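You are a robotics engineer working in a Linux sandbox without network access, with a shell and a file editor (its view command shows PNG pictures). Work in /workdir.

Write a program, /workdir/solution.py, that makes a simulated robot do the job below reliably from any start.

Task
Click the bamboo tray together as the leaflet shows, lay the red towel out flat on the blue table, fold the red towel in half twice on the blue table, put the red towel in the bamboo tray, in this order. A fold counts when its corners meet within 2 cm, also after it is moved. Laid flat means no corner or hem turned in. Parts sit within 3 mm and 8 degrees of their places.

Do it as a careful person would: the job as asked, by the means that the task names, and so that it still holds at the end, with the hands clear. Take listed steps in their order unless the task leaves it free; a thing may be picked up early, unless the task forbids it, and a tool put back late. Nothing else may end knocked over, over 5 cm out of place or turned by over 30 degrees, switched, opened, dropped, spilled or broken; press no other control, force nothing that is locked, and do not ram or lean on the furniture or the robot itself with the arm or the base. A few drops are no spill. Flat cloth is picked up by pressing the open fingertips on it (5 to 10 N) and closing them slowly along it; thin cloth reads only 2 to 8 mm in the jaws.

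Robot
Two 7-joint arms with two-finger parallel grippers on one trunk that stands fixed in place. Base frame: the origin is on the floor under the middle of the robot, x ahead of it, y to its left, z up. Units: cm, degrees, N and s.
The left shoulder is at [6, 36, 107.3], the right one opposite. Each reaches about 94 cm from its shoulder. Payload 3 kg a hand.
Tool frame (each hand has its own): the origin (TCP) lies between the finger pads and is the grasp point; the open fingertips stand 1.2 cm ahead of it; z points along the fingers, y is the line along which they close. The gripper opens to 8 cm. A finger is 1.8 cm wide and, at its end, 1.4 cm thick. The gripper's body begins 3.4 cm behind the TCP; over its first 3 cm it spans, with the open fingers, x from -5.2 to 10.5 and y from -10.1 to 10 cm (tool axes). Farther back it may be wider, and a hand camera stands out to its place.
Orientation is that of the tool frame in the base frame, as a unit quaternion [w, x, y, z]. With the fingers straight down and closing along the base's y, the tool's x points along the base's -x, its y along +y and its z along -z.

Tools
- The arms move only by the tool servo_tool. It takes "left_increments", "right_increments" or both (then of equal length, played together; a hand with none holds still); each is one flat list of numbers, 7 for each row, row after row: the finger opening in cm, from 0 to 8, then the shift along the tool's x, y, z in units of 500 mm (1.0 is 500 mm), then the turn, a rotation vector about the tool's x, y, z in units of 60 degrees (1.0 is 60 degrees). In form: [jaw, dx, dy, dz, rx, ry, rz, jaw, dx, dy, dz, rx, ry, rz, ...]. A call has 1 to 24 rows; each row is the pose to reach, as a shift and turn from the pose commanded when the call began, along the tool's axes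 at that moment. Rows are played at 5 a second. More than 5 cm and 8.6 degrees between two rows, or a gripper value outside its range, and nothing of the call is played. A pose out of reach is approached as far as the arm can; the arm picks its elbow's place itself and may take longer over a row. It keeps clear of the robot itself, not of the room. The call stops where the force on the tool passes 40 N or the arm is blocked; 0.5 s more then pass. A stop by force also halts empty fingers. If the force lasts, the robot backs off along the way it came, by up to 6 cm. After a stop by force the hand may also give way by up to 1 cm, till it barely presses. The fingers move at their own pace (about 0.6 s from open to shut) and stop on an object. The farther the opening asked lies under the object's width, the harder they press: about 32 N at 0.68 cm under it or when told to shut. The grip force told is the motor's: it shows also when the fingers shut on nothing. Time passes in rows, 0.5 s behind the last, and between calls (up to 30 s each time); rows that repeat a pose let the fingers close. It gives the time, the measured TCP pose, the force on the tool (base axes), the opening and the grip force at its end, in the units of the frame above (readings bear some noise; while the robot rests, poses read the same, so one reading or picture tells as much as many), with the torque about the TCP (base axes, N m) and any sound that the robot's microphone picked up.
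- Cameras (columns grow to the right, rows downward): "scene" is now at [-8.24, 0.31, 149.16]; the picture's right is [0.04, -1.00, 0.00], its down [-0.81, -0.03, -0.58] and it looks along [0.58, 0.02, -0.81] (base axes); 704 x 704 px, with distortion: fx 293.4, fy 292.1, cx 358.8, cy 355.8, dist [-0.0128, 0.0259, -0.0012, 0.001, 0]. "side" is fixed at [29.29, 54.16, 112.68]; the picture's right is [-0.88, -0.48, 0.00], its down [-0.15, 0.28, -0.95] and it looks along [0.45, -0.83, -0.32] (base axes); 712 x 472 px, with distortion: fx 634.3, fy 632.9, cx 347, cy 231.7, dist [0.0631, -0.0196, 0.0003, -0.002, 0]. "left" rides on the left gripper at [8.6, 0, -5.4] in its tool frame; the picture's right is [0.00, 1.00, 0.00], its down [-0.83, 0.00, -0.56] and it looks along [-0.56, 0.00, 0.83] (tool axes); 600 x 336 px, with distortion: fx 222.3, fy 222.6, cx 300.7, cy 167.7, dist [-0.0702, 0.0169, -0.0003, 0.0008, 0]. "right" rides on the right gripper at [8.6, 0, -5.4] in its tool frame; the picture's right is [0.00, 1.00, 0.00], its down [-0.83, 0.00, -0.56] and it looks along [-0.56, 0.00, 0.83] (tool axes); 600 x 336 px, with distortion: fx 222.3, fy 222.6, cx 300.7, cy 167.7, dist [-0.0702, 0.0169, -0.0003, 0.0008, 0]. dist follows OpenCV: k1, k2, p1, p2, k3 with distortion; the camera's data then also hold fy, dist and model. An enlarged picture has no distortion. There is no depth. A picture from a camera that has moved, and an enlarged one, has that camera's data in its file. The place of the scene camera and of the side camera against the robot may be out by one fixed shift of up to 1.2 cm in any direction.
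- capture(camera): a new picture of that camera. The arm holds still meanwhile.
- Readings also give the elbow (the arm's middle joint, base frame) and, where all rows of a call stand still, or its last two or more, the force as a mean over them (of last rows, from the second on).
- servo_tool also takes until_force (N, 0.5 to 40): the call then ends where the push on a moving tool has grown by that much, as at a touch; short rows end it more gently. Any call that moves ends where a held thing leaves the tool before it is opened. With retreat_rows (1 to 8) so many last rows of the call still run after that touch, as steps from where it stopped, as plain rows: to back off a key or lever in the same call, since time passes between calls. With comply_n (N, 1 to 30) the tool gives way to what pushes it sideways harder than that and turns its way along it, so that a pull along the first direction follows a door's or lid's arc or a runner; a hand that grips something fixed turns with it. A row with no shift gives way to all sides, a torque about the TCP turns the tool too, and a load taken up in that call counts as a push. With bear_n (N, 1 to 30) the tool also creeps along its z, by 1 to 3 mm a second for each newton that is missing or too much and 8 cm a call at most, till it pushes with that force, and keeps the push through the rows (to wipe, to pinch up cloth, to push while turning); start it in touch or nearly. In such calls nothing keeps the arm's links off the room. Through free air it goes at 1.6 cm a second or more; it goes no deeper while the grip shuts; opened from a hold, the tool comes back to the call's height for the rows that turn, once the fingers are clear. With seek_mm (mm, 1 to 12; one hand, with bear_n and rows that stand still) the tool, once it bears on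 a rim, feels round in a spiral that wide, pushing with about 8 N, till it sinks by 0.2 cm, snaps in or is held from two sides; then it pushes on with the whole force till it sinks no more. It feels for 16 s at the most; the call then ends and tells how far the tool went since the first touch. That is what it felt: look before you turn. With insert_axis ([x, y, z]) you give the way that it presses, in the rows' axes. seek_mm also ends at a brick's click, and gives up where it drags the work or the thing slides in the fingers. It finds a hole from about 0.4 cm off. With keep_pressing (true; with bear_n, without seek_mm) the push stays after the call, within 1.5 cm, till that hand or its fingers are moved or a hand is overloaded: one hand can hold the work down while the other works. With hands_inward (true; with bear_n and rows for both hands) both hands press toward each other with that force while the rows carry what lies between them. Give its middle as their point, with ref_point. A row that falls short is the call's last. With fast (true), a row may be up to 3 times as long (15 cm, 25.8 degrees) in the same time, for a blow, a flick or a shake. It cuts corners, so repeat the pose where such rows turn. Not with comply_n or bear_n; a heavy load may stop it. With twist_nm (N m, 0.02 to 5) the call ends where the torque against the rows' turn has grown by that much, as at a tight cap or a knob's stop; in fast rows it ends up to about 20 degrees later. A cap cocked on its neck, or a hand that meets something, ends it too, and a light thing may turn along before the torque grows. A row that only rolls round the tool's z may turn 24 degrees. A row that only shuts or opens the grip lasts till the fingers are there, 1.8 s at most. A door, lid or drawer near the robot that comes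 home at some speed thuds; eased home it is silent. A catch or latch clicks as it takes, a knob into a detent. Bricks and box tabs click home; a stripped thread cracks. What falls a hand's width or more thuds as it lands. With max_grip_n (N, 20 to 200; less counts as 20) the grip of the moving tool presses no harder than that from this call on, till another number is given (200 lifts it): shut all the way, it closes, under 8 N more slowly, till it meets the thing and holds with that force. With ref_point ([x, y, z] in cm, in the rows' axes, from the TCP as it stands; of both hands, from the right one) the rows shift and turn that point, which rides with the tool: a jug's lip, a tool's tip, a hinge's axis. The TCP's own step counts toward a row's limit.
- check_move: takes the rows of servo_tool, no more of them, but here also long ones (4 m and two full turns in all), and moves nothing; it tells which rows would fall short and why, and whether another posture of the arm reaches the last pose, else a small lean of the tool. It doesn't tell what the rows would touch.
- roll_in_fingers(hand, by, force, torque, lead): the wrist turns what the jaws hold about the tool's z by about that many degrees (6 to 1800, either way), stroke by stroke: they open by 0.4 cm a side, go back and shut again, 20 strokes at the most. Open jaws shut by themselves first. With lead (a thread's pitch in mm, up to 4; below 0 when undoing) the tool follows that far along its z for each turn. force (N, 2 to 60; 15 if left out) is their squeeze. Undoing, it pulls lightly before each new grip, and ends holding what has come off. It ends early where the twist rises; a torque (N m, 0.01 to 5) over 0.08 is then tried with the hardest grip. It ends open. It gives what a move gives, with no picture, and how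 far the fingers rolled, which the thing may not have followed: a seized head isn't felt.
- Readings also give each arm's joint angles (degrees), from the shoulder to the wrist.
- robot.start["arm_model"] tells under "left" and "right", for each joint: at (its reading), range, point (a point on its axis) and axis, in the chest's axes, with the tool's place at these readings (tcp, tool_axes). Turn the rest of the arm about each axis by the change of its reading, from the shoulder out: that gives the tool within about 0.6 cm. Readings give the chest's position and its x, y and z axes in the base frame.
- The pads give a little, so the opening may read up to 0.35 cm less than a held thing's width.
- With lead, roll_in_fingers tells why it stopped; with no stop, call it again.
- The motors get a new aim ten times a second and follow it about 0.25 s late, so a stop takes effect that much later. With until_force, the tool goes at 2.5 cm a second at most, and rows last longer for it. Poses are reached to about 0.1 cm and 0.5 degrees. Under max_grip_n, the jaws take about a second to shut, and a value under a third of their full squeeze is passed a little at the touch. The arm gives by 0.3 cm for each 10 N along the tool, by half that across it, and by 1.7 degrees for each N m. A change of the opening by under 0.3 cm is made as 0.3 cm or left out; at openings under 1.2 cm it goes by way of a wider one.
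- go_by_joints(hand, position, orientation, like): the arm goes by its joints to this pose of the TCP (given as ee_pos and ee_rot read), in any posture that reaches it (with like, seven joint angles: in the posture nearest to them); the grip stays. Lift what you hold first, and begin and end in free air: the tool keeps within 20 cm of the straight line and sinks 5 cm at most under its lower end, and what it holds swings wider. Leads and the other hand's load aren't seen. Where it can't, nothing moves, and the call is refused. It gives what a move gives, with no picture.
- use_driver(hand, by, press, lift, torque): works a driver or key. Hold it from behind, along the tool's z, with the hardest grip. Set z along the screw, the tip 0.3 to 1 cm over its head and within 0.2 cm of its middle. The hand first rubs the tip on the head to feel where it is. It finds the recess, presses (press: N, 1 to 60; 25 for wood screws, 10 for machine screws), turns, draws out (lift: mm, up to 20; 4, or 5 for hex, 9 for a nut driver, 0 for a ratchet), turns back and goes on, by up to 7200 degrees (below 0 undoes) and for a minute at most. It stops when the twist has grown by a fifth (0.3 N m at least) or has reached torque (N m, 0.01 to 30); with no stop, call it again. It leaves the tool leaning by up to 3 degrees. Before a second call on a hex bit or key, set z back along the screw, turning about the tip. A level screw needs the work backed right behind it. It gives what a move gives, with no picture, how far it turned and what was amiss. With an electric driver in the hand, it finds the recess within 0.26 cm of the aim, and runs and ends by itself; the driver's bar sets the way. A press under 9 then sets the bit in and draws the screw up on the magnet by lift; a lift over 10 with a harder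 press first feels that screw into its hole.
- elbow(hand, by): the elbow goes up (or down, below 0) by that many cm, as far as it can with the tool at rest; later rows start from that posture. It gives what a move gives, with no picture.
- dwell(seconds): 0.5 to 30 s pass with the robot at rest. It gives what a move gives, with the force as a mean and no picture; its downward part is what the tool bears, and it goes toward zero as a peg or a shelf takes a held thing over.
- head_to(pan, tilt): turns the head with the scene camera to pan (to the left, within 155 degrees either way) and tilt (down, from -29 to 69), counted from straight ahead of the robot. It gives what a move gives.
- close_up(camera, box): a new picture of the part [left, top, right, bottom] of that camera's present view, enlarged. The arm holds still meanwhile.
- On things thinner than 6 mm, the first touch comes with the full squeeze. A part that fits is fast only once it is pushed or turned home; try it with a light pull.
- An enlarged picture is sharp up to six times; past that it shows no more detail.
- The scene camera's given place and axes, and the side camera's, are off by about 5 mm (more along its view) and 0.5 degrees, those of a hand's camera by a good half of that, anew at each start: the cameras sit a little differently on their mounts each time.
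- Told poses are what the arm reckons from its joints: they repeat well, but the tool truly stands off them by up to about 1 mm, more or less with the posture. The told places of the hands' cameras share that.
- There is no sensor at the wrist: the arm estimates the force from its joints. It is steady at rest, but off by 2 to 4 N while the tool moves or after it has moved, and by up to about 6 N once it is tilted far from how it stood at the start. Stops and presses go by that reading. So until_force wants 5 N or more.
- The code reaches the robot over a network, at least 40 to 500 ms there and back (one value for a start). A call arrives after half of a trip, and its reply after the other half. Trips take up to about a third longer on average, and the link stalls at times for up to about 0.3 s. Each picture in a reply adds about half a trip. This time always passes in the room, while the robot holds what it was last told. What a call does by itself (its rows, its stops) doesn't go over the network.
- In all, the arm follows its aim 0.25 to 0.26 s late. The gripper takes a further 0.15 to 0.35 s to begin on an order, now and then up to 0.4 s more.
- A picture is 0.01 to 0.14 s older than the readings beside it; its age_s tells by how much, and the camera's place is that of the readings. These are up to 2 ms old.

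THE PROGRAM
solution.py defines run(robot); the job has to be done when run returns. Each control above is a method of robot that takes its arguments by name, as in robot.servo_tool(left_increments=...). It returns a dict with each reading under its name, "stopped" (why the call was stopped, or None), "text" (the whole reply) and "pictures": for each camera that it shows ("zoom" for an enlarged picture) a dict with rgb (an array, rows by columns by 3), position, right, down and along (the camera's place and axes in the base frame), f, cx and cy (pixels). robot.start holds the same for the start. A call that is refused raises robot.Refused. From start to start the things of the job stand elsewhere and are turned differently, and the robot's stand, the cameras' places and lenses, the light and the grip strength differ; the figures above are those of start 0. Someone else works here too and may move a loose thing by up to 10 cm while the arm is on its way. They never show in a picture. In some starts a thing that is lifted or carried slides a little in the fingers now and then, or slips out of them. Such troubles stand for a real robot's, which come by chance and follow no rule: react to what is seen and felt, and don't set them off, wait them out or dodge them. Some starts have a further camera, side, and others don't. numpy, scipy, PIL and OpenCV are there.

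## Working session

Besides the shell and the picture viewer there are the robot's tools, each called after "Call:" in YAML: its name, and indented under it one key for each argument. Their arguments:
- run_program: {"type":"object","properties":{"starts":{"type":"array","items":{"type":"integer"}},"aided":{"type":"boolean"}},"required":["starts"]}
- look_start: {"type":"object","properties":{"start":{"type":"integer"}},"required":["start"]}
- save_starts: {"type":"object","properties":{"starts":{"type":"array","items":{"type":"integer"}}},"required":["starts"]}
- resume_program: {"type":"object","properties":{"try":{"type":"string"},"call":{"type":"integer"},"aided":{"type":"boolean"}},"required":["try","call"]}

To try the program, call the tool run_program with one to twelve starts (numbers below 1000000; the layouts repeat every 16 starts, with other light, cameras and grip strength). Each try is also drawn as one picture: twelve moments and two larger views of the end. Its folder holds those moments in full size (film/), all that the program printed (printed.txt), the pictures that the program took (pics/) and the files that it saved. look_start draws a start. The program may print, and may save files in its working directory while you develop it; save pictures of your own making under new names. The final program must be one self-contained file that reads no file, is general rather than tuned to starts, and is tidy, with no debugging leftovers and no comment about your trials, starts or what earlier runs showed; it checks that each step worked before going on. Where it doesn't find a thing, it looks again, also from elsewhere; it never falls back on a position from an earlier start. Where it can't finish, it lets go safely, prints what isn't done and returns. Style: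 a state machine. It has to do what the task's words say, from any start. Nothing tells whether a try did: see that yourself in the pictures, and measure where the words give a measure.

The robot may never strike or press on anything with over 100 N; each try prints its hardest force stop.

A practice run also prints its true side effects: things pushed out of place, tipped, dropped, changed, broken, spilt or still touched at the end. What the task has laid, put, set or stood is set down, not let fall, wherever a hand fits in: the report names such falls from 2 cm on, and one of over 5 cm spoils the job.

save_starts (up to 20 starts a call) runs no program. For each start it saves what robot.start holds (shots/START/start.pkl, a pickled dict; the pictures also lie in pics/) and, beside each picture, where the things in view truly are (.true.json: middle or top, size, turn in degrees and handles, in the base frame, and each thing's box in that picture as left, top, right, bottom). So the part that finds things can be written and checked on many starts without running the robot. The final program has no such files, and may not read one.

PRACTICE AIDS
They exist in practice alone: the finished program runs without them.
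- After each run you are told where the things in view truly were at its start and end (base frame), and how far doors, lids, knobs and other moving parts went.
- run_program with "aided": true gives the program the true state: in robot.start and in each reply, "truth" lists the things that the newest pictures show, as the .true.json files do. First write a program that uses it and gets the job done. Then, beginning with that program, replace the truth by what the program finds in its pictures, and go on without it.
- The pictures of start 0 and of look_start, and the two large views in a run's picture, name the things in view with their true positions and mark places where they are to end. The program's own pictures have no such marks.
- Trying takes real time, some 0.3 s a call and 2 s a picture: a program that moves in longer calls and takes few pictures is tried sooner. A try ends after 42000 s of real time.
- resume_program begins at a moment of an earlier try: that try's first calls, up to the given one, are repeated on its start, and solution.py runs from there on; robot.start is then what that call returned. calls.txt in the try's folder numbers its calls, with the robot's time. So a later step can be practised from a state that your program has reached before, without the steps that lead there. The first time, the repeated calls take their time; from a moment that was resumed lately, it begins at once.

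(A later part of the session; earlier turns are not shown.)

```bash
cd /workdir; cat src/a_geo.py src/e_arms.py src/f_eyes.py src/z_job.py
```

```text
"""Click the bamboo tray together, lay the towel flat, fold it twice and put it in the tray.

Lengths are in cm, angles in degrees; a pose is a 4 x 4 matrix in the base frame.
"""
import collections
import contextlib
import itertools
import re

import cv2
import numpy as np
from scipy.optimize import least_squares
from scipy.spatial.transform import Rotation

X, Y, Z = np.eye(3)
HANDS = ("left", "right")
SIDE = {"left": 1, "right": -1}
TOP = 74.0                      # height of the table top
TABLE_SIZE = (72.4, 130.4)       # its blue face
RIM = 2.5                       # height of the tray's rim
FLOOR = 0.6                     # height of its floor and of its slots' floors
TIP = 1.2                       # the fingertips stand this far ahead of the TCP


class Trouble(Exception):
    """A step did not work out."""


class Slip(Trouble):
    """What a hand held has left its fingers."""


# ---------------------------------------------------------------- geometry

def unit(v):
    return np.asarray(v, float) / np.linalg.norm(v)


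def shift(x=0.0, y=0.0, z=0.0):
    pose = np.eye(4)
    pose[:3, 3] = x, y, z
    return pose


def turn(axis, degrees):
    pose = np.eye(4)
    pose[:3, :3] = Rotation.from_rotvec(unit(axis) * degrees, degrees=True).as_matrix()
    return pose


def motion(six):
    """The pose for a shift and a rotation vector."""
    pose = shift(*six[:3])
    pose[:3, :3] = Rotation.from_rotvec(np.radians(six[3:])).as_matrix()
    return pose


def difference(a, b):
    """Shift and rotation vector that lead from pose a to pose b, in the axes of a."""
    step = inverse(a) @ b
    return np.r_[step[:3, 3], Rotation.from_matrix(step[:3, :3]).as_rotvec(degrees=True)]


def apart(a, b):
    """Distance and angle between two poses."""
    return np.linalg.norm(difference(a, b).reshape(2, 3), axis=1)


def inverse(pose):
    return np.linalg.inv(pose)


def carry(pose, points):
    return np.asarray(points, float) @ pose[:3, :3].T + pose[:3, 3]


def spot(pose):
    return pose[:3, 3].copy()


def placed(pose, point):
    """The same orientation at another point."""
    return shift(*(np.asarray(point) - spot(pose))) @ pose


def bearing(v):
    return np.degrees(np.arctan2(v[1], v[0]))


def toward(degrees):
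    return turn(Z, degrees)[:3, 0]


def wrap(degrees, middle=0.0, period=360.0):
    return (degrees - middle + period / 2) % period + middle - period / 2


def grid(*axes):
    return np.stack(np.meshgrid(*axes, indexing="ij"), -1).reshape(-1, len(axes))


# ---------------------------------------------------------------- arms

def hand_at(point, heading, lean=0.0):
    """Fingers down, the camera on the side of the heading; with lean the wrist moves to that side."""
    return shift(*point) @ turn(Z, heading) @ turn(X, 180) @ turn(Y, -lean)


def tips_at(point, heading, lean=np.zeros(3)):
    """The fingertips at a point; lean is a level vector, in degrees, along which the wrist leans over."""
    return motion(np.r_[point, np.cross(Z, lean)]) @ hand_at(TIP * Z, heading)


def tips(pose):
    return carry(pose, TIP * Z)


def raised(pose, height):
    return shift(0, 0, height) @ pose


def shoulder(hand):
    return np.array([6.0, 36.0 * SIDE[hand], 107.3])


def easy_posture(hand):
    return [27 * SIDE[hand], -42, 0, 155, 0, 67, 26 * SIDE[hand]]


def slant(pose):
    """The rotation vector that tips a tool from straight down to its direction."""
    axis = np.cross(-Z, pose[:3, 2])
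    return unit(axis + 1e-9 * X) * np.degrees(np.arccos(np.clip(-pose[2, 2], -1, 1)))


def winding(hand, pose):
    """How far the wrist is wound outward from the camera facing its shoulder; about -120 to 210 is in reach."""
    upright = motion(np.r_[0, 0, 0, -slant(pose)]) @ pose
    return wrap(-SIDE[hand] * (bearing(upright[:3, 0]) - bearing(shoulder(hand) - spot(pose))), 45)


def outreach(hand, pose):
    """From the shoulder to the wrist."""
    return carry(pose, -21 * Z) - shoulder(hand)


def strain(hand, pose):
    """Zero for a pose that the arm reaches with ease, about 1 at its limits."""
    stretch = np.linalg.norm(outreach(hand, pose))
    return (max(0, stretch - 72, 31 - stretch) / 5) ** 2 + max(0, (abs(winding(hand, pose) - 45) - 120) / 35) ** 2


def reaching(hand, point):
    """How a wrist has to lean toward its shoulder for the fingertips to reach a point with ease."""
    way = unit((shoulder(hand) - point) * [1, 1, 0])
    return way * next((lean for lean in range(0, 70, 2)
                       if np.linalg.norm(outreach(hand, tips_at(point, 0, lean * way))) < 71), 70)


def fingers(opening):
    inner = opening / 2
    return [Prism([(-1.05, side * y, z) for y, z in ((inner, TIP), (inner + 1.4, TIP), (inner + 2.6, -3.4), (inner, -3.4))],
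                  2.1 * X) for side in (1, -1)]


def touching(pose, opening):
    """A pose raised or lowered till its lowest fingertip just meets the table."""
    return raised(pose, TOP - carry(pose, grid((-0.9, 0.9), (-opening / 2 - 1.4, opening / 2 + 1.4), [TIP]))[:, 2].min())


def hand_shape(opening):
    return Shape([box((-5.2, 5.2), (-10.1, 10.1), (-10, -3.4)), box((5, 10.5), (-2.5, 2.5), (-10, -3.4)),
                  box((-5.5, 5.5), (-5.5, 5.5), (-28, -10)), *fingers(opening)], pitch=0.8)


def gap(shape, pose, others):
    """The least distance from a shape to other things (shape, pose); below zero where they overlap."""
    least = np.inf
    for other, other_pose in others:
        between = inverse(other_pose) @ pose
        least = min(least, other.distance(carry(between, shape.points)).min(),
                    shape.distance(carry(inverse(between), other.points)).min())
    return least


class Arms:
    """Moves the hands through poses of the base frame."""

    def __init__(self, robot):
        self.robot, self.reading = robot, robot.start
        self.jaw = dict.fromkeys(HANDS, 8.0)
        self.clicks = 0             # how often something was heard to click home

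    def pose(self, hand):
        pose = shift(*self.reading[hand + "_ee_pos"])
        pose[:3, :3] = Rotation.from_quat(np.roll(self.reading[hand + "_ee_rot"], -1)).as_matrix()
        return pose

    def width(self, hand):
        return self.reading[hand + "_gripper_width"]

    def force(self, hand): return np.array(self.reading[hand + "_wrist_force"])  #DEV
    def increments(self, plan):
        return {hand + "_increments": [float(value) for jaw, pose in rows
                                       for value in (jaw, *difference(self.pose(hand), pose) / np.repeat([50, 60], 3))]
                for hand, rows in plan.items()}

    def play(self, plan, **options):
        """One call of rows (opening, pose) for each hand in the plan; tells whether it ran to its end."""
        self.reading = self.robot.servo_tool(**self.increments(plan), **options)
        self.jaw.update({hand: rows[-1][0] for hand, rows in plan.items()})
        self.clicks += bool(re.search("heard:.*(snap|click)", self.reading["text"]))
        note(self, plan, options)  #DEV
        if "left the tool" in (self.reading["stopped"] or ""):
            raise Slip("what the hand held has slipped out of it")
        return not self.reading["stopped"]

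    def follow(self, paths, step=4.5, jaw=None, rest=0, **options):
        """Lead hands through their lists of poses, all together; tells whether they arrived."""
        self.jaw.update({hand: jaw for hand in paths if jaw is not None})
        limits = np.array([step, 20.0 if step > 5 else 8.0])
        if step > 5:
            options["fast"] = True
        waypoints = list(zip(*paths.values()))
        while waypoints:
            now, rows = [self.pose(hand) for hand in paths], []
            for goals in waypoints:
                count = max(1, *(int(np.ceil((apart(a, b) / limits).max() - 0.05)) for a, b in zip(now, goals)))
                rows += [[a @ motion(difference(a, b) * (k + 1) / count) for a, b in zip(now, goals)]
                         for k in range(count)]
                now = goals
            rows += rows[-1:] * rest if len(rows) + rest <= 24 else []
            rows, waypoints = rows[:24], rows[24:]
            plan = {hand: [(self.jaw[hand], row[k]) for row in rows] for k, hand in enumerate(paths)}
            if not self.play(plan, **options):
                return False
            slack = [6, 20] if waypoints else [0.8, 3]
            if any(np.any(apart(self.pose(hand), plan[hand][-1][1]) > slack) for hand in paths):
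                return False
        return True

    def can_follow(self, paths):
        """Whether the robot reckons that the hands get through their poses; nothing moves."""
        plan = {hand: [(self.jaw[hand], pose) for pose in poses] for hand, poses in paths.items()}
        try:
            text = self.robot.check_move(**self.increments(plan))["text"]
            if "fall short" in text: log("    check", text[:330])  #DEV
            return "fall short" not in text
        except self.robot.Refused as refusal:
            log("    check refused", refusal)  #DEV
            return False

    def move(self, hand, *poses, **options):
        return self.follow({hand: poses}, **options)

    def rise(self, hands, height, **options):
        return self.follow({hand: [raised(self.pose(hand), height)] for hand in hands}, **options)

    def grip(self, hands, opening, **options):
        self.play({hand: [(opening, self.pose(hand))] for hand in hands}, **options)

    def route(self, hand, goal, height):
        """Poses up to a height, across with the wrist unwinding the way it can, and down to the goal."""
        start = self.pose(hand)
        a, b = (np.r_[spot(pose)[:2], max(height, pose[2, 3]), slant(pose), winding(hand, pose)] for pose in (start, goal))
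        poses = []
        for share in np.linspace(0, 1, 4):
            state = a + (b - a) * share
            heading = bearing(shoulder(hand) - state[:3]) - SIDE[hand] * state[6]
            poses.append(motion(state[:6]) @ hand_at((0, 0, 0), heading))
        return poses + [goal]

    def travel(self, goals, height=TOP + 16, step=9.0, jaw=None):
        """Bring hands to poses in free air, changing an arm's posture if it falls short."""
        if not self.follow({hand: self.route(hand, goal, height) for hand, goal in goals.items()}, step, jaw, rest=1):
            if self.reading["stopped"]:
                raise Trouble("a hand was stopped on its way: " + self.reading["stopped"])
        for hand, goal in goals.items():
            if np.any(apart(self.pose(hand), goal) > [0.8, 3]) and not self.move(hand, goal):
                self.rise([hand], max(0, height + 6 - self.pose(hand)[2, 3]))
                self.repose(hand, raised(goal, max(0, height + 6 - goal[2, 3])))
                if not self.move(hand, goal):
                    raise Trouble(f"the {hand} hand does not reach its goal")

    def repose(self, hand, goal, like=None):
        """Go to a pose by the joints, which frees an arm from an awkward posture."""
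        w_last = Rotation.from_matrix(goal[:3, :3]).as_quat()
        try:
            self.reading = self.robot.go_by_joints(hand=hand, position=spot(goal).tolist(),
                                                   orientation=np.roll(w_last, 1).tolist(), **({"like": like} if like else {}))
            note(self, {}, "joints")  #DEV
        except self.robot.Refused as refusal:
            raise Trouble(f"the {hand} arm finds no posture: {refusal}")

    def reach_out(self, hand):
        """Swing an elbow forward over its shoulder; led round the outside, it could not follow the hand inward."""
        self.repose(hand, hand_at((68, 36 * SIDE[hand], 100), 180), [0, 17, 0, 106, 0, 57, 0])

    def park(self, hands=HANDS, jaw=None):
        """Take hands out to the sides, clear of the table and of the scene camera's view."""
        goals, step = {hand: hand_at((35, 50 * SIDE[hand], 108), 180) for hand in hands}, 9
        for hand, goal in goals.items():
            if abs(self.reading[hand + "_joint angles"][0]) > 100 and self.reading[hand + "_elbow"][2] < 120:
                log("  low elbow", hand, self.reading[hand + "_elbow"], self.reading[hand + "_joint angles"])  #DEV
                step = 3
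                self.rise([hand], max(0, TOP + 20 - self.pose(hand)[2, 3]), step=step)
                with contextlib.suppress(Trouble):
                    self.repose(hand, goal, easy_posture(hand))
        away = {hand: goal for hand, goal in goals.items() if np.any(apart(self.pose(hand), goal) > [1, 3])}
        if away:
            self.travel(away, TOP + 22, step, jaw)
        for hand, goal in goals.items():
            twisted = np.abs(np.subtract(self.reading[hand + "_joint angles"], easy_posture(hand))).max() > 60
            if twisted or SIDE[hand] * self.reading[hand + "_elbow"][1] < 27:
                self.repose(hand, goal, easy_posture(hand))


# ---------------------------------------------------------------- cameras

class Eyes:
    """Takes pictures and keeps what is learnt about each camera: its mounting error and the table's tint."""

    def __init__(self, robot, arms):
        self.robot, self.arms = robot, arms
        self.error = {camera: np.zeros(6) for camera in ("scene", *HANDS)}
        self.tint, self.full = {}, dict(robot.start["pictures"])

    def aim_head(self, pan, tilt):
        self.robot.head_to(pan=pan, tilt=tilt)
        self.full["scene"] = self.robot.capture(camera="scene")["pictures"]["scene"]

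    def take(self, camera, corners=None):
        height, width = self.full[camera]["rgb"].shape[:2]
        corners = np.clip([0, 0, width, height] if corners is None else corners, 0, [width, height] * 2)
        reply = self.robot.close_up(camera=camera, box=[int(value) for value in corners])
        view = View(reply["pictures"]["zoom"], self.error[camera], self.tint.get(camera))
        self.tint[camera] = view.tint
        keep(self, camera, view, reply)  #DEV
        return view

    def scene(self, x, y):
        """The scene camera's view of a stretch of the table."""
        uv = View(self.full["scene"], self.error["scene"], np.zeros(2)).project(grid(x, y, (TOP, TOP + 6)))
        return self.take("scene", np.r_[uv.min(0), uv.max(0)])

    def hand(self, hand):
        self.arms.reading = self.robot.dwell(seconds=0.5)
        return self.take(hand, (70, 0, 530, 258))


def looking_at(point, distance, heading, lean):
    """The pose of a hand whose camera has a point in the middle of its picture."""
    pose = hand_at((0, 0, 0), heading, lean)
    return placed(pose, np.asarray(point) - carry(pose, np.array([8.6, 0, -5.4]) + distance * np.array([-0.37, 0, 0.93])))


# ---------------------------------------------------------------- the job

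ATTEMPTS = 12                   # how often one step is tried


class Job(Assembly, Laundry):
    """The state machine: each state is a method that gives the next state, or None at the end."""

    calibrated = False

    def carry_on(self):
        """Go on with the first step that is not done yet."""
        if not self.calibrated:
            return self.look_round
        if len(self.seated) < len(SITES):
            return self.find_parts
        return self.check_stowed if self.laid_in else self.clear_table

    def recover(self):
        """Put down what the hands hold and take them out of the way."""
        if len(self.seated) == len(SITES):
            self.put_towel_down()
        else:
            self.put_part_down()
            if self.loose and self.loose[0][0] == self.kind and self.arms.pose("right")[2, 3] < TOP + 30:
                return self.find_again
        self.arms.park(jaw=8.0)
        return self.carry_on

    def give_up(self):
        """Say what is left to do, and leave the work in a safe state."""
        steps = [f"click in the {kind}" for k, (kind, _) in enumerate(SITES) if k not in self.seated]
        steps += ["lay the towel flat", "fold it", "fold it again", "put it in the tray"][self.folds + bool(self.folds):]
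        print("Not done: " + ", ".join(steps) + ".")
        try:
            self.recover()
            self.arms.park()
        except (Trouble, self.arms.robot.Refused) as trouble:
            print(f"The hands could not be taken clear: {trouble}")

    def work(self):
        state, visits = self.carry_on, collections.Counter()
        while state:
            key = state.__name__, len(self.seated), self.folds
            visits[key] += state not in (self.carry_on, self.judge_towel, self.smooth)
            if state not in (self.carry_on, self.judge_towel): log("==", *key)  #DEV
            if V.over(self): return  #DEV
            if visits[key] > ATTEMPTS:
                return self.give_up()
            try:
                state = state()
            except (Trouble, self.arms.robot.Refused) as trouble:
                print(f"{state.__name__}: {trouble}")
                log("TROUBLE", trouble)  #DEV
                state = self.recover


def run(robot):
    Job(robot).work()
```

```bash
cd /workdir; cat src/c_view.py src/d_find.py; cat dev/devtools.py dev/x1.py dev/dry.py
```

```text
# ---------------------------------------------------------------- pictures

def ramp(value, zero, one):
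    return np.clip((value - zero) / (one - zero), 0, 1)


def blur(image, sigma):
    return cv2.GaussianBlur(image, (0, 0), sigma)


def disc(radius):
    return cv2.getStructuringElement(cv2.MORPH_ELLIPSE, (2 * int(radius) + 1,) * 2)


def sample(image, uv):
    """The image at the nearest pixels; zero outside it."""
    u, v = np.rint(uv[..., 0]).astype(int), np.rint(uv[..., 1]).astype(int)
    inside = (u >= 0) & (u < image.shape[1]) & (v >= 0) & (v < image.shape[0])
    return image[v * inside, u * inside] * inside


class View:
    """An undistorted picture with its camera's pose and its colours, relative to the table's."""

    def __init__(self, picture, error, tint=None):
        self.rgb = np.asarray(picture["rgb"], np.float32)
        self.f, self.centre = picture["f"], np.array([picture["cx"], picture["cy"]])
        self.told = shift(*picture["position"])
        self.told[:3, :3] = Rotation.from_matrix(
            np.transpose([picture["right"], picture["down"], picture["along"]])).as_matrix()
        self.camera = self.told @ motion(error)
        self.grains, self.strokes = {}, None
        logs = np.log(blur(self.rgb, 1.0) + 2)
        self.light = logs.mean(2)
        chroma = logs[..., :2] - logs[..., 1:]
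        self.tint = self.table_tint(chroma) if tint is None else tint
        self.red, self.yellow = (chroma - self.tint).astype(np.float32).transpose(2, 0, 1)

    def table_tint(self, chroma):
        """The table is the bluest of the large surfaces in front of the robot."""
        uv = self.project(grid(np.arange(45, 95, 0.7), np.arange(-60, 50, 0.7), [TOP]))
        found = np.stack([sample(blur(chroma[..., k], 2), uv) for k in (0, 1)], 1)
        found = found[found.any(1)]
        order = np.argsort(found.sum(1))
        return np.median(found[order[len(order) // 10:len(order) // 3]], 0)

    def project(self, points, camera=None):
        local = carry(inverse(self.camera if camera is None else camera), points)
        return local[..., :2] / np.maximum(local[..., 2:], 0.1) * self.f + self.centre

    def scale(self, point):
        """Pixels for each cm at a point."""
        return self.f / np.linalg.norm(point - spot(self.camera))

    def colour(self, name, scale=8.0):
        """How well each pixel suits a material, from 0 to 1."""
        red, yellow = self.red, self.yellow
        if name == "table":
            return ramp(red + yellow, 0.34, 0.22)
        if name == "paper":
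            return ramp(red + yellow, 0.15, 0.3)
        if name == "towel":
            return ramp(red - yellow, 0.35, 0.55)
        if name == "tray":
            return ramp(yellow, 0.2, 0.33) * ramp(red - yellow, 0.15, 0.0)
        if name == "board":
            return ramp(yellow, 0.1, 0.22) * ramp(red - yellow, -0.14, -0.04) * ramp(red - yellow, 0.5, 0.3)
        around = np.ones((int(5.5 * scale),) * 2, np.uint8)
        dark = cv2.morphologyEx(self.light, cv2.MORPH_BLACKHAT, around)
        if name == "rail":
            return ramp(dark, 0.35, 0.7) * ramp(red + yellow, 0.75, 0.5)
        return ramp(dark, 0.1, 0.35) * ramp(red + yellow, 0.22, 0.08)

    def grain(self, sigma):
        """Sharp edges (not soft shadows) as complex numbers of twice their angle, about 1 in size."""
        if not self.grains:
            logs = np.log(self.rgb + 8)
            logs += 1.5 * (logs - logs.mean(2, keepdims=True))
            fine, soft = ((cv2.Sobel(image, -1, 1, 0) + 1j * cv2.Sobel(image, -1, 0, 1)) / 8
                          for image in (blur(logs, 1.0), blur(logs, 3.0)))
            size = np.sqrt((np.abs(fine) ** 2).mean(2))
            sharp = ramp(size - np.sqrt((np.abs(soft) ** 2).mean(2)) - np.median(size), 0, 0.015 + np.median(size))
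            self.grains[0] = sharp * (fine ** 2).mean(2) / (size ** 2 + 1e-9)
        sigma = round(2 * sigma) / 2
        if sigma not in self.grains:
            field = self.grains[0]
            self.grains[sigma] = (blur(field.real, sigma) + 1j * blur(field.imag, sigma)) * np.hypot(1, sigma / 2)
        return self.grains[sigma]

    def lettering(self):
        """Thin strokes that are much lighter than their surroundings and not red."""
        if self.strokes is None:
            lighter = cv2.morphologyEx(self.light, cv2.MORPH_TOPHAT, disc(4))
            thin = ramp(lighter, 0.15, 0.35) * ramp(blur(self.red + self.yellow, 3), 0.45, 0.3)
            self.strokes = ramp(blur(thin, 2), 0.05, 0.35)
        return self.strokes

    def outline(self, shape, pose, camera=None, hidden_by=()):
        """The visible edge points of a shape (in its own frame), their pixels, outward normals and weights."""
        camera = self.camera if camera is None else camera
        shown, weight = shape.seen_from(carry(inverse(pose), spot(camera)))
        points = shape.points[shown]
        world = carry(pose, points)
        uv = self.project(world, camera)
        ahead, out = (self.project(carry(pose, points + 0.01 * way[shown]), camera) - uv
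                      for way in (shape.tangents, shape.one + shape.other))
        normals = ahead[:, ::-1] * [1, -1] / (np.linalg.norm(ahead, axis=1, keepdims=True) + 1e-9)
        normals[np.sum(normals * out, 1) < 0] *= -1
        keep = np.all((uv > 3) & (uv < np.array(self.rgb.shape[1::-1]) - 4), 1)
        for other, other_pose in hidden_by:
            for prism in other.prisms:
                keep &= ~prism.hides(carry(inverse(other_pose), world), carry(inverse(other_pose), spot(camera)))
        return points[keep], uv[keep], normals[keep], weight[keep]

    def edges_near(self, uv, normals, reach):
        """Offset along each normal to the likeliest edge within reach, and that edge's clearness (0 to 1)."""
        steps = np.arange(-np.ceil(reach) - 1.5, np.ceil(reach) + 1.6, 0.5)
        line = uv[:, None] + normals[:, None] * steps[:, None]
        profile = 0
        for side in (-1.5, 0, 1.5):
            at = (line + side * normals[:, None, ::-1] * [1, -1]).astype(np.float32)
            profile = profile + cv2.remap(self.rgb, at, None, cv2.INTER_LINEAR, borderMode=cv2.BORDER_REPLICATE) / 3
        rise = profile[:, 3:] + profile[:, 2:-1] - profile[:, 1:-2] - profile[:, :-3]
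        grey = rise.mean(2, keepdims=True)
        size = np.sqrt(grey[..., 0] ** 2 + 4 * ((rise - grey) ** 2).mean(2)) / (profile.mean((1, 2))[:, None] + 10)
        offsets = steps[2:-1] - 0.25
        before, here, after = size[:, :-2], size[:, 1:-1], size[:, 2:]
        merit = (here >= before) * (here > after) * here * np.exp(-0.7 * (offsets[1:-1] / reach) ** 2)
        best = np.arange(len(uv)), merit.argmax(1)
        fine = 0.25 * (after - before)[best] / np.maximum((2 * here - before - after)[best], 1e-9)
        return offsets[1:-1][best[1]] + np.clip(fine, -0.25, 0.25), ramp(here[best], 0.05, 0.25) * (merit[best] > 0)


def fit(model, spread, reaches=(6, 4, 2.5, 2)):
    """Adjust numbers, each with its prior spread, till outlines lie on the pictures' edges.

    model(numbers) lists (view, camera, shape, pose, hidden_by). Gives the numbers and, for each
    item, the share of its outline that lies on an edge.
    """
    numbers = np.zeros(len(spread))
    for reach in (*reaches, None):
        marks = []
        for view, camera, shape, pose, hidden_by in model(numbers):
            points, uv, normals, weight = view.outline(shape, pose, camera, hidden_by)
            offset, clear = view.edges_near(uv, normals, reach or 2) if len(uv) else (weight, weight)
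            marks.append((points, uv + normals * offset[:, None], normals, weight, offset, clear))
        if reach is None:
            return numbers, [np.sum(weight * clear * np.exp(-(offset / 1.5) ** 2)) / (weight.sum() + 3)
                             for *_, weight, offset, clear in marks]

        def misfit(trial):
            parts = [trial / spread]
            for (view, camera, _, pose, _), (points, goal, normals, weight, _, clear) in zip(model(trial), marks):
                miss = np.sum((view.project(carry(pose, points), camera) - goal) * normals, 1) / (0.3 * reach)
                parts.append(np.sign(miss) * np.sqrt(weight * clear * np.log1p(miss ** 2)))
            return np.concatenate(parts)

        numbers = least_squares(misfit, numbers, x_scale=spread, max_nfev=8).x


def slid(pose, numbers):
    """A pose shifted on the table and turned about the vertical through it."""
    return placed(turn(Z, numbers[2]) @ pose, spot(pose) + [numbers[0], numbers[1], 0])


def settle(view, shape, pose, reach=0.5, hidden_by=()):
    """Fit a thing that rests on the table to one view."""
    wide = max(3.0, reach * view.scale(spot(pose)))
    numbers, _ = fit(lambda n: [(view, view.camera, shape, slid(pose, n), hidden_by)],
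                              np.array([1.0, 1.0, 8.0]), (wide, (wide + 2) / 2, 2.5, 2))
    return slid(pose, numbers)


def likeness(view, shape, pose, shifts, grain, colour, band, hidden_by=()):
    """For each shift of the pose: edges along the outline, the colour within it, and none just outside."""
    points, _, normals, weight = view.outline(shape, pose, hidden_by=hidden_by)
    uv = view.project(carry(pose, points) + shifts[:, None])
    expected = weight * (normals[:, 0] - 1j * normals[:, 1]) ** 2 / (weight.sum() + 3)
    outer = weight == 1
    step = sample(colour, (uv - band * normals)[:, outer]) - sample(colour, (uv + band * normals)[:, outer])
    within = sample(colour, view.project(carry(pose, shape.core) + shifts[:, None]))
    score = (sample(grain, uv) @ expected).real + 0.4 * step.sum(1) / (outer.sum() + 3) + 0.4 * within.mean(1)
    if shape.letters is not None:
        eye = unit(carry(inverse(pose), spot(view.camera)))
        text, blank = (sample(view.lettering(), view.project(carry(pose, strip * [1, np.sign(eye[1]), 1])
                                                             + shifts[:, None])).mean(1) for strip in shape.letters)
        score += 0.6 * ramp(abs(eye[1]), 0.1, 0.35) * (text - blank - 0.4)
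    return score


def search(view, shape, poses, shifts, colour, step, count=4, hidden_by=(), free=1):
    """Try each pose at each shift (step apart) and fit the best few; gives the best pose and its score."""
    band = max(1.5, step * view.scale(spot(poses[0]) + shifts.mean(0)))
    grain, tried, fitted = view.grain(band / 2) * free, [], []
    for pose in poses:
        middle = shift(*shifts.mean(0)) @ pose
        score = likeness(view, shape, middle, shifts - shifts.mean(0), grain, colour, band, hidden_by)
        tried.append((score.max(), shift(*shifts[score.argmax()]) @ pose))
    starts = []
    for _, pose in sorted(tried, key=lambda item: -item[0]):
        if len(starts) < count and all(np.any(apart(pose, other) > [2 * step, 12]) for other in starts):
            starts.append(pose)
            pose = settle(view, shape, pose, step, hidden_by)
            score = likeness(view, shape, pose, np.zeros((1, 3)), view.grain(1) * free, colour, 3, hidden_by)
            fitted.append((pose, score[0]))
    return max(fitted, key=lambda item: item[1])


# ---------------------------------------------------------------- finding things

def cells(x, y, step, height=0.0):
    return grid(np.arange(*x, step), np.arange(*y, step), [height])


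def on_table(table, points, margin=0.0):
    local = carry(inverse(table), points)
    return (np.abs(local[..., 0] - TABLE_SIZE[0] / 2) < TABLE_SIZE[0] / 2 - margin) & (
        np.abs(local[..., 1]) < TABLE_SIZE[1] / 2 - margin)


def patches(view, wanted, height, step, join=1):
    """Connected patches of a mask on the level plane at a height, as points, largest first."""
    xs, ys = np.arange(15, 120, step), np.arange(-90, 90, step)
    points = grid(xs, ys, [height]).reshape(len(xs), len(ys), 3)
    mask = wanted(points, view.project(points)).astype(np.uint8)
    count, labels = cv2.connectedComponents(cv2.morphologyEx(mask, cv2.MORPH_CLOSE, disc(join)))
    return sorted((points[labels == k] for k in range(1, count)), key=len, reverse=True)


def find_table(view):
    """The table's pose: its origin is the middle of its front edge."""
    return search(view, TABLE, [shift(0, 0, TOP)], cells((20, 60), (-35, 35), 0.7), view.colour("table"), 0.7)


def find_leaflet(view, table):
    poses = [table @ turn(Z, yaw) for yaw in np.arange(-24, 25, 3.0)]
    return search(view, LEAFLET, poses, cells((28, 62), (-42, 42), 1.0), view.colour("paper"), 1.0)


def find_tray(view, table):
    colour = view.colour("tray")
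    found = patches(view, lambda p, uv: (sample(colour, uv) > 0.5) & on_table(table, p, 2.5), TOP + RIM / 2, 0.5)
    if not found:
        return None, 0.0
    (x, y), _, yaw = cv2.minAreaRect(found[0][:, :2].astype(np.float32))
    poses = [shift(x, y, TOP) @ turn(Z, yaw + quarter + extra) for quarter in range(0, 360, 90) for extra in (-3, 0, 3)]
    return search(view, TRAY, poses, cells((-4, 4.1), (-4, 4.1), 0.5), colour, 0.5, count=2)


def resting(kind, lying, yaw, floor=TOP):
    """The pose of a part whose middle is over the base origin, standing or lying on its side."""
    shape = SHAPES[kind]
    height = shape.high[1] if lying else shape.middle[2]
    return shift(0, 0, floor + height) @ turn(Z, yaw) @ turn(X, (94 if kind == "rail" else 90) * lying) @ shift(*-shape.middle)


def middle_of(kind, pose):
    return carry(pose, SHAPES[kind].middle)


def is_lying(pose):
    return pose[2, 2] < 0.7


def covered(view, things, margin):
    """A mask of the pixels that known things (shape, pose) take up, with a margin in pixels."""
    mask = np.zeros(view.light.shape, np.uint8)
    for shape, pose in things:
        for prism in shape.prisms:
            corners = view.project(carry(pose, prism.corners))
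            cv2.fillConvexPoly(mask, cv2.convexHull(np.rint(np.clip(corners, -9999, 9999)).astype(np.int32)), 1)
    return cv2.dilate(mask, disc(margin)) > 0


def towel_mask(view, scale):
    """The red of the towel and the cream lines in it, but not dark things that lie on it."""
    red = cv2.morphologyEx((view.colour("towel") > 0.5).astype(np.uint8), cv2.MORPH_OPEN, disc(1))
    around = blur(view.light * red, 2 * scale) / (blur(red.astype(np.float32), 2 * scale) + 1e-6)
    lines = (view.light > around + 0.1) | (view.colour("towel") > 0.2)
    return (cv2.morphologyEx(red, cv2.MORPH_CLOSE, disc(1.2 * scale)) > 0) & lines


def in_tray(tray, points, margin=0.0):
    local = carry(inverse(tray), points)
    return (np.abs(local[..., 0]) < 14.4 - margin) & (np.abs(local[..., 1]) < 11 - margin)


def part_colour(view, kind, point, tray):
    """Where a view has the colour of a part; in front of the tray, the part has to stand out from bamboo."""
    differs = ramp(view.red - 0.3 * view.yellow, 0.22, 0.27) if kind == "board" else ramp(view.yellow, 0.36, 0.26)
    return np.where(covered(view, [(TRAY, tray)], 0), differs, view.colour(kind, view.scale(point)))


def find_part(view, kind, middle, floor, region, tray, others):
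    """The likeliest pose of a kind of part in a region of a floor, and its score; others are known things."""
    scale = view.scale(middle)
    unexplained = ~covered(view, others + [(TRAY, tray)] * int(floor == TOP), 3)
    free = unexplained & ~towel_mask(view, scale)
    colour = part_colour(view, kind, middle, tray) * free
    edges = blur(np.abs(view.grain(1)) * free, 0.6 * scale)
    hint = (blur(colour, 1) > 0.5) & (edges > 0.06)
    if kind == "block":
        hint |= (edges > 0.15) & free & (view.colour("table") > 0.5)
    found = [(None, 0.0)]
    for lying in (False, True):
        poses = [resting(kind, lying, yaw, floor) for yaw in range(0, 360 if lying else 180, 5)]
        for patch in patches(view, lambda points, uv: sample(hint, uv) & region(points),
                             middle_of(kind, poses[0])[2], 0.45, 3)[:5]:
            if len(patch) > 15:
                found.append(search(view, SHAPES[kind], poses, patch * [1, 1, 0], colour, 0.45, 3, (), unexplained))
    return max(found, key=lambda item: item[1])


def widest_four(hull):
    """The four points of a convex ring that span the largest area: near left, near right, far right, far left."""
    lever = np.cross(hull[None, :, None] - hull[:, None, None], hull[None, None] - hull[:, None, None])[..., 2]
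    a, c = np.unravel_index(np.ptp(lever, axis=2).argmax(), lever.shape[:2])
    four = hull[[a, lever[a, c].argmin(), c, lever[a, c].argmax()]]
    return max((np.roll(four, k, 0) for k in range(4)),
               key=lambda ring: sum(corner @ toward(135 + 90 * k) for k, corner in enumerate(ring)))


class Outline:
    """The towel as it shows from above: its area, its four outermost corners in turn and how it fills them."""

    def __init__(self, view, place, height=TOP, step=0.25):
        xs, ys = np.arange(place.front - 12, place.front + 72, step), np.arange(-85, 85, step)
        points = grid(xs, ys, [height]).reshape(len(xs), len(ys), 3)
        uv = view.project(points).astype(np.float32)
        red, blue = (cv2.remap(view.colour(name).astype(np.float32), uv, None, cv2.INTER_LINEAR) > 0.5
                     for name in ("towel", "table"))
        red = cv2.morphologyEx(red.astype(np.uint8), cv2.MORPH_OPEN, disc(1))
        hem = (cv2.dilate(red, disc(1.3 / step)) > 0) & ~blue & place.bare(points, 0.4)
        mask = cv2.morphologyEx(red | hem, cv2.MORPH_CLOSE, disc(0.8 / step))
        rims, _ = cv2.findContours(mask, cv2.RETR_EXTERNAL, cv2.CHAIN_APPROX_NONE)
        rim = max(rims, key=cv2.contourArea, default=None)
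        if rim is None or cv2.contourArea(rim) * step ** 2 < 60:
            raise Trouble("the towel is not in sight")
        self.cloth = points[cv2.drawContours(0 * mask, [rim], 0, 1, -1) > 0]
        self.rim = points[rim[:, 0, 1], rim[:, 0, 0]]
        self.area = len(self.cloth) * step ** 2
        self.corners = widest_four(self.rim[cv2.convexHull(rim, returnPoints=False)[:, 0]])
        self.sides = np.linalg.norm(np.roll(self.corners, -1, 0) - self.corners, axis=1)
        self.first = int(self.sides[1::2].sum() > self.sides[::2].sum())        # the first long side
        within = np.linalg.norm(self.cloth - self.corners[:, None], axis=2) < 7
        self.flaws = np.abs(within.sum(1) * step ** 2 - 43)
        self.dent = -Prism(self.corners - Z * 50, Z * 100).distance(self.rim).min()

    def square_corner(self, k):
        """A corner of an outline that lies square to the table, from the two edges that meet in it."""
        near = self.rim[np.linalg.norm(self.rim - self.corners[k], axis=1) < 6]
        outward = toward(135 + 90 * k).round() + Z
        return np.sort(near * outward, 0)[-len(near) // 3:].mean(0) * outward
import builtins, pickle, os, traceback
np.set_printoptions(precision=2,suppress=True,linewidth=220)
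LOGT=[0]
def log(*a):
    with open('log.txt','a') as f: builtins.print('%6.1f'%LOGT[0],*['%.2f'%x if isinstance(x,(float,np.floating)) else x for x in a],file=f)
def extra(r): return [l[:110] for l in r['text'].split('\n') if l and not l.startswith(('stops so far','left_','right_','t:','chest','head','left j','right j','truth'))]
def note(arms,plan,options):
    r=arms.reading; LOGT[0]=r['t']; e=extra(r)
    bad=[(h,apart(arms.pose(h),rows[-1][1])) for h,rows in plan.items() if np.any(apart(arms.pose(h),rows[-1][1])>[.8,3])]
    expected=isinstance(options,dict) and ('until_force' in options or 'seek_mm' in options or 'bear_n' in options)
    if expected: e=[l for l in e if 'heard' in l or 'short' in l or 'left the' in l or 'its limit' in l or 'leant' in l or 'blocked' in l]; bad=[]
    if e or bad or options=='joints':
        log('     !',options,e,bad,[(h,r[h+'_ee_pos'],np.round(r[h+'_joint angles']).astype(int).tolist()) for h in (plan or HANDS)] if bad or options=='joints' else '')
TRUTH={}; NPIC=[0]
def keep(eyes,camera,view,r):
    LOGT[0]=eyes.arms.reading['t']; NPIC[0]+=1
    z=dict(r['pictures']['zoom']); z['rgb']=cv2.imencode('.jpg',z['rgb'],[1,95])[1]
    view.n=NPIC[0]; view.truth=r.get('truth',[])
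    with open('views.pkl','ab') as f: pickle.dump(dict(n=NPIC[0],t=LOGT[0],camera=camera,pic=z,error=eyes.error[camera],tint=view.tint,truth=view.truth,pose={h:eyes.arms.pose(h) for h in HANDS},width={h:eyes.arms.width(h) for h in HANDS}),f)
DEVNAMES={'board':'back board','block':'name block','rail':'black side rail','tray':'bamboo tray'}
def versus(view,kind,pose):
    sh=TRAY if kind=='tray' else SHAPES[kind]; c=carry(pose,(sh.low+sh.high)/2+[0,0,.38*(kind=='tray')])
    ts=[t for t in view.truth if t['name']==DEVNAMES[kind] and 'centre' in t]
    if not ts: return ''
    t=min(ts,key=lambda t:np.linalg.norm(t['centre']-c))
    return 'err %s yaw %.1f tilt %s/%.1f'%(pose[:3,:3].T@(c-t['centre']),wrap(bearing(pose[:,0])-t['yaw']-90*(kind in('rail','tray')),0,180),t['tilt'],np.degrees(np.arccos(np.clip(pose[2,2],-1,1))))
def true_towel(view):
    for t in view.truth:
        if t['name']=='red towel':
            C=np.array(t['own_corners']); g=[round(float(np.linalg.norm(C[i]-C[j])),1) for i in range(4) for j in range(i)]
            return C.ravel().round(1).tolist(),t['top_z'],t['lies_open'],*(['GAPS',g] if min(g)<5 else [])
    return ()
class V:
    press=10; loss=7.2; back=0.15; unpinch=1; along=3.0; across=4.5; far=9.2; near=-6.3; peeks=True
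    @staticmethod
    def peek(job,hand=None):
        if not V.peeks: return
        if hand: view=job.eyes.take(hand,(170,110,430,336))
        else: view=job.eyes.take('scene',(130,80,570,520))
        log('   peek',view.n,[tips(job.arms.pose(h)) for h in HANDS],*true_towel(view))
    @staticmethod
    def finish(job):
        x,y,_=spot(job.tray); view=job.eyes.scene((x-22,x+22),(y-22,y+22)); log('FINAL',view.n,spot(job.tray),*true_towel(view))
    t0=None; cap=400
    @staticmethod
    def begin(job):
        if V.t0 is None: V.t0=LOGT[0]; log('CLOTH begins')
    @staticmethod
    def over(job):
        if V.t0 is not None and LOGT[0]>V.t0+V.cap: log('CAPPED'); return True
def run(robot):
    import time
    t=time.time(); h=int(np.asarray(robot.start['pictures']['scene']['rgb'],np.int64).sum())
    V.cap=330; log('variant',0)
    try: Job(robot).work()
    except Exception as e: log(traceback.format_exc()[-700:])
    log('END real',time.time()-t,'cpu',time.process_time())
"""dry run of the towel states with an ideal robot and drawn outlines"""
import sys,os,subprocess
subprocess.run(['python3','/workdir/dev/build.py','x1.py']); os.chdir('/tmp')
exec(open('/workdir/solution.py').read())
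QUIET=len(sys.argv)>1
def log(*a):
    if not QUIET: print(*['%.2f'%x if isinstance(x,(float,np.floating)) else x for x in a])
def note(*a): pass
V.peeks=False
class Fake:
    class Refused(Exception): pass
    def __init__(s):
        s.P={h:hand_at((35,50*SIDE[h],108),180) for h in HANDS}; s.w={h:8 for h in HANDS}; s.t=0; s.start=s.read(); s.worst={}
    def read(s):
        r={'t':s.t,'stopped':None,'text':'','pictures':{}}
        for h in HANDS:
            r.update({h+'_ee_pos':spot(s.P[h]),h+'_ee_rot':np.roll(Rotation.from_matrix(s.P[h][:3,:3]).as_quat(),1),h+'_gripper_width':s.w[h] or .33,h+'_wrist_force':[0,0,0],h+'_elbow':[0,35*SIDE[h],130],h+'_joint angles':np.array([27,-42,0,155,0,67,26])*[SIDE[h],1,1,1,1,1,SIDE[h]]})
        return r
    def servo_tool(s,**k):
        for h in HANDS:
            if h+'_increments' not in k: continue
            rows=np.reshape(k[h+'_increments'],(-1,7)); assert len(rows)<=24; P0=prev=s.P[h]
            for row in rows:
                P=P0@motion(row[1:]*np.repeat([50,60],3)); assert np.all(apart(prev,P)<np.array([5,8.6])*(3 if k.get('fast') else 1)),apart(prev,P); prev=P
                st=strain(h,P); low=carry(P,hand_shape(row[0]).prisms[0].corners)
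                key=(STATE[0],h)
                if st>s.worst.get(key,(.3,))[0]: s.worst[key]=(round(st,1),spot(P).round(),round(winding(h,P)))
                g=gap(HAND,P,[(TOPBOX,shift(job.front,0,TOP))]) if P[2,3]<TOP+10 else 9
                if g<.5: print('   BODY',STATE[0],h,round(g,1),spot(P))
            s.P[h]=P; s.w[h]=rows[-1,0]
        s.t+=len(rows)*.2+.9
        if 0:
            m=(spot(s.P['left'])+spot(s.P['right']))/2
            d=spot(s.P['left'])-spot(s.P['right']); sp=min(np.linalg.norm(d),41 if V.lay=='B' else 24)
            for h in HANDS: s.P[h]=placed(s.P[h],spot(s.P[h])-SIDE[h]*unit(d)*(np.linalg.norm(d)-sp)/2)
        return s.read()
    def check_move(s,**k): return {'text':'every row is in reach'}
    def go_by_joints(s,hand,position,orientation,like=None):
        P=shift(*position); P[:3,:3]=Rotation.from_quat(np.roll(orientation,-1)).as_matrix(); s.P[hand]=P; return s.read()
HAND=Shape([box((-5.2,10.5),(-10.1,10.1),(-6.4,-3.4))],pitch=1); TOPBOX=Shape([box((0,70),(-60,60),(-2,0))],pitch=6)
class FV:
    n=0; truth=[]
    def __init__(s,poly): s.m=cv2.fillPoly(np.zeros((1200,1600),np.float32),[np.rint(s.project(np.array(poly))).astype(np.int32)],1)
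    def project(s,p): return np.stack([800-p[...,1]*8,1100-p[...,0]*8],-1)
    def colour(s,n): return s.m if n=='towel' else 1-s.m
def rect(x,y,dx,dy,yaw=0): return carry(shift(x,y,TOP)@turn(Z,yaw),[(-dx/2,dy/2,0),(-dx/2,-dy/2,0),(dx/2,-dy/2,0),(dx/2,dy/2,0)])
STATE=['']
for front,cy,first,lay in ((45.3,-15,'flat','A'),(30.3,-5,'heap','A'),(40.3,5,'heap','A'),(35.3,0,'heap','A'),(40.3,-15,'long','B'),(45.3,-5,'heap','A'),(30.3,-5,'long','B')):
    print('#####',front,cy,first,lay); V.lay=lay
    robot=Fake(); job=Job(robot); job.table=shift(front,cy,TOP); job.seated=[0,1,2,3]; job.calibrated=True; job.leaflet=shift(front+44,cy,TOP); job.tray=shift(front+14.5,job.middle-50,TOP)@turn(Z,90); m=job.middle
    poly=[{'flat':rect(front+23,cy+25,35.4,49.9,4),'long':rect(front+18,10,26,49.9,2),'heap':rect(front+24,cy+20,20,19)}[first]]
    job.eyes.scene=lambda x,y: FV(poly[0]); job.eyes.hand=lambda h: FV(poly[0]); job.follow_tray=lambda: None; job.slide_tray=lambda g: setattr(job,'tray',g)
    state=job.judge_towel; n=0; ns=0; E=35.4 if lay=='A' else 49.9
    while state and n<30 and STATE[0]!='stow' or n==0:
        STATE[0]=name=state.__name__; n+=1
        if name!='judge_towel': print('==',name,round(robot.t))
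        if name=='fold_again': poly[0]=rect(front+18,m,30,25)
        state=state()
        if name=='spread': poly[0]=rect(front+24,5,30,E,14)
        if name in('smooth','drag'): poly[0]=rect(front+20,m+5,35.4,49.9)
        if name=='lay_out': poly[0]=rect(front+19.3,9,35.4,48.5,1)
        if name=='fold': poly[0]=rect(front+20.3,m,35.4,25,2)
        if name=='fold_again': poly[0]=rect(front+11.5,m,17.7,25)
        if name=='draw_to_edge': poly[0]=rect(front-1.9+17.7/job.folds,m,35.4/job.folds,25) if job.folds else rect(front-1.2+16,2,32,E)
    print(round(robot.t),robot.worst)
```

```bash
cd /workdir/dev; cat f2.py; python3 f2.py 033 | head -60; cat f1.py | head -40; python3 f1.py 033
```

```text
"""f2.py RUN...: error budget of the second fold and of stowing"""
import sys,re,glob,numpy as np
np.set_printoptions(precision=1,suppress=True,linewidth=200,floatmode='fixed',sign=' ')
def corners(l):
    m=re.search(r'\[((?:-?[\d.]+, ){11}-?[\d.]+)\]',l); return np.array(eval(m[1])).reshape(4,3) if m else None
def vec(s): return np.array([float(x) for x in s.replace(',',' ').split()])
for run in sys.argv[1:]:
  for d in sorted(glob.glob(f'/workdir/runs/{run}_start*'),key=lambda d:int(d.split('start')[1])%16):
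    st=None; o=None; line=''; prev=None; top=None
    for l in open(d+'/log.txt'):
        w=l[7:].split()
        if not w: continue
        if w[0]=='==': st=w[1]; n=0; continue
        C=corners(l)
        if w[0]=='variant': var=' '.join(w[1:])
        if st=='fold' and w[0]=='seen' and 'GAPS' in l and C is not None and n==0:
            n=1; P=sorted([(0,3),(1,2)],key=lambda p:C[p[0],0]); up=int(C[[3,2],2].sum()>C[[0,1],2].sum())
            line+='\n%s L%-2d f1 %s'%(d[-12:].replace('_start',' '),int(d.split('start')[1])%16,'ccw' if (up==1)==(P[0]==(0,3)) else 'cw ')+''.join(' %s'%((C[b]-C[a])*(1 if up else -1))[:2] for a,b in P)
        if st=='fold_again' and w[0]=='out':
            A=[vec(x) for x in re.findall(r'\[([^\],]*)\]',l)[:3]]; taken=float(w[2]); top=np.argsort(C[:,2])[2:]; bot=np.argsort(C[:,2])[:2]
            o=' | taken %.1f true %s tail err %s'%(taken,np.sort(np.linalg.norm((C[top]-A[0])[:,[0,2]],axis=1)),np.array([A[1][0]-C[bot,0].min(),A[1][1]-C[bot,1].max()]))
        if st=='fold_again' and w[0]=='peek' and o: tip=vec(re.search(r'array\(\[(.*?)\]',l)[1]); line+=o; o=None; n=1
        def rep(C): return 'mean %s in %s %s g%.1f'%((C[top].mean(0)-C[bot].mean(0))[:2],np.ptp(C[top],axis=0)[:2],np.ptp(C[bot],axis=0)[:2],max(np.linalg.norm(a-b) for a in C for b in C))
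        if st=='fold_again' and w[0]=='seen' and n==1 and C is not None: n=2; line+=' land %s\n        f2 %s'%(np.array([tip[0]-C[top,0].min(),C[top,1].max()-tip[1]]),rep(C))
        if w[0]=='FINAL' and C is not None and top is not None: line+=' | stow '+rep(C)+' dz %.1f'%np.ptp(C[:,2])
    print(line,end='')
print()

033 304 L0  f1 ccw [ 0.6  0.2] [ 0.6 -0.3] | taken 2.5 true [ 2.4  2.8] tail err [-0.3  0.3] land [ 3.3  1.8]
        f2 mean [-0.7 -0.0] in [ 0.6  0.2] [ 0.2  0.1] g1.1 | stow mean [-0.3 -0.0] in [ 1.1  0.3] [ 0.1  0.0] g1.2 dz 0.5
033 305 L1  f1 ccw [ 0.7  0.3] [ 0.5 -0.2] | taken 2.5 true [ 2.5  2.6] tail err [-0.2  0.2] land [ 3.1  1.9]
        f2 mean [-0.5 -0.1] in [ 0.4  0.3] [ 0.1  0.1] g0.9 | stow mean [-0.5 -0.1] in [ 0.5  0.2] [ 0.2  0.0] g0.8 dz 0.4
033 307 L3  f1 ccw [ 0.2  0.4] [ 0.0 -0.4] | taken 2.5 true [ 2.2  2.3] tail err [-0.2  0.0] land [ 2.5  2.2]
        f2 mean [-0.5  0.0] in [ 0.0  0.3] [ 0.2  0.3] g0.8 | stow mean [-0.2  0.0] in [ 0.1  0.3] [ 0.5  0.1] g0.7 dz 0.5
033 308 L4  f1 ccw [ 0.4  0.3] [ 0.6 -0.2] | taken 2.5 true [ 2.3  2.6] tail err [-0.1  0.0] land [ 3.0  2.3]
        f2 mean [-0.3  0.2] in [ 0.3  0.2] [ 0.1  0.4] g0.6
033 309 L5  f1 ccw [ 1.0  0.5] [ 0.7 -0.3] | taken 2.5 true [ 2.3  2.8] tail err [-0.2  0.1] land [ 3.5  2.0]
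        f2 mean [-0.8  0.0] in [ 0.7  0.3] [ 0.2  0.1] g1.2 | stow mean [-0.3  0.0] in [ 1.2  0.4] [ 0.1  0.1] g1.3 dz 0.5
033 311 L7  f1 cw  [-0.8  0.1] [-0.8  0.9] | taken 2.5 true [ 1.5  2.4] tail err [ 0.2  0.0] land [ 2.7  1.5]
        f2 mean [ 1.0  0.4] in [ 0.5  0.1] [ 1.2  1.6] g2.2 | stow mean [ 1.0  0.6] in [ 0.2  0.1] [ 0.6  1.5] g2.4 dz 1.7
033 314 L10 f1 cw  [-0.8 -0.1] [-1.5  1.0] | taken 2.5 true [ 1.5  2.6] tail err [ 0.1  0.1] land [ 2.6  1.7]
        f2 mean [ 0.6  0.6] in [ 0.5  0.1] [ 1.4  1.2] g2.0 | stow mean [ 0.8  0.6] in [ 0.1  0.2] [ 1.2  1.2] g2.2 dz 1.1
033 317 L13 f1 ccw [ 0.3  0.5] [ 0.6  0.7] | taken 2.5 true [ 1.9  1.9] tail err [-0.4 -0.0] land [ 2.3  1.5]
        f2 mean [ 1.1  0.1] in [ 0.2  0.5] [ 0.1  1.2] g1.6
"""f1.py RUN...: where the crease was pinched against the true middle line, and what came of it"""
import sys,re,glob,numpy as np
np.set_printoptions(precision=2,suppress=True,linewidth=200,floatmode='fixed',sign=' ')
def corners(l):
    m=re.search(r'\[((?:-?[\d.]+, ){11}-?[\d.]+)\]',l); return np.array(eval(m[1])).reshape(4,3) if m else None
def vec(s): return np.array([float(x) for x in s.replace(',',' ').split()])
for run in sys.argv[1:]:
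  for d in sorted(glob.glob(f'/workdir/runs/{run}_start*'),key=lambda d:int(d.split('start')[1])%16):
    st=None; C0=None; k=0; np_=0
    for l in open(d+'/log.txt'):
        w=l[7:].split()
        if not w: continue
        if w[0]=='==': st=w[1]; k=0; np_=0; continue
        C=corners(l)
        if w[0]=='seen' and C is not None and not(st=='fold' and k==1): C0=C; S=vec(re.search(r'\[(.*?)\]',l)[1]).reshape(4,2) if 'true' in l else None
        if st=='fold' and w[0]=='pinch': np_+=1; pw=re.findall(r'\), ([\d.]+)[,)]',l) if np_==1 else pw
        if st=='fold' and w[0]=='peek' and k==0 and C is not None and C0 is not None:
            T=[vec(x) for x in re.findall(r'array\(\[(.*?)\]',l)[:2]]; k=1; A=C0.copy(); B=C.copy(); SS=S
        if st=='fold' and w[0]=='seen' and k==1 and C is not None:
            k=2; L=(A[2]+A[3]-A[0]-A[1]); L/=np.linalg.norm(L); sg=np.sign(L[1]); P=sorted([(1,2),(0,3)],key=lambda p:-A[p[0],0]-A[p[1],0])
            if len(T)<2: continue
            face=np.sign(np.cross(A[1]-A[0],A[3]-A[0])[2]); m=[(A[a]+A[b])/2 for a,b in P]; u=(m[0]-m[1])/np.linalg.norm(m[0]-m[1]); n=np.cross([0,0,1],u)
            off=np.array([(t-m[1])@n for t in T]); ins=np.array([(m[0]-T[0])@u,(T[1]-m[1])@u])
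            P=[p if sg>0 else p[::-1] for p in P]
            print(d[-12:].replace('_start',' '),'face %+d%+d'%(face,sg),'off far/near',off,'inset',ins.round(1),'n',np_,'/'.join(pw),'drawn',*['%.1f/%.1f'%((B[a]-A[a])@n,(A[b]-B[b])@n) for a,b in P],'| top-bot dy %5.1f %5.1f dx %.1f'%(*[(C[b]-C[a])[1] for a,b in P],np.mean([(C[b]-C[a])[0] for a,b in P])))
033 304 face +1+1 off far/near [ 0.17  0.03] inset [ 1.20  2.90] n 1 0.28/0.28 drawn 2.3/2.1 2.3/2.1 | top-bot dy  -0.3   0.2 dx 0.6
033 305 face +1+1 off far/near [-0.06  0.00] inset [ 1.30  2.60] n 1 0.24/0.24 drawn 2.0/2.3 2.2/1.9 | top-bot dy  -0.2   0.3 dx 0.6
033 307 face +1+1 off far/near [-0.17 -0.12] inset [ 1.80  2.80] n 1 0.24/0.27 drawn 1.5/2.5 2.3/2.1 | top-bot dy  -0.4   0.4 dx 0.1
033 308 face +1+1 off far/near [ 0.04 -0.20] inset [ 0.60  2.90] n 1 0.31/0.27 drawn 2.2/2.2 2.2/2.1 | top-bot dy  -0.2   0.3 dx 0.5
033 309 face +1+1 off far/near [-0.14 -0.11] inset [ 0.90  3.00] n 1 0.26/0.29 drawn 2.0/2.3 2.2/2.3 | top-bot dy  -0.3   0.5 dx 0.9
033 311 face -1+1 off far/near [-0.32  0.13] inset [ 2.50  1.60] n 1 0.27/0.3 drawn 1.8/2.3 2.1/1.9 | top-bot dy   0.9   0.1 dx -0.8
033 314 face -1+1 off far/near [-0.30 -0.07] inset [ 2.40  1.30] n 1 0.23/0.25 drawn 2.0/2.0 2.2/2.1 | top-bot dy   1.0  -0.1 dx -1.1
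033 317 face +1-1 off far/near [ 0.11 -0.01] inset [ 2.20  1.40] n 1 0.23/0.24 drawn 2.1/2.1 2.4/1.8 | top-bot dy   0.7   0.5 dx 0.5
```

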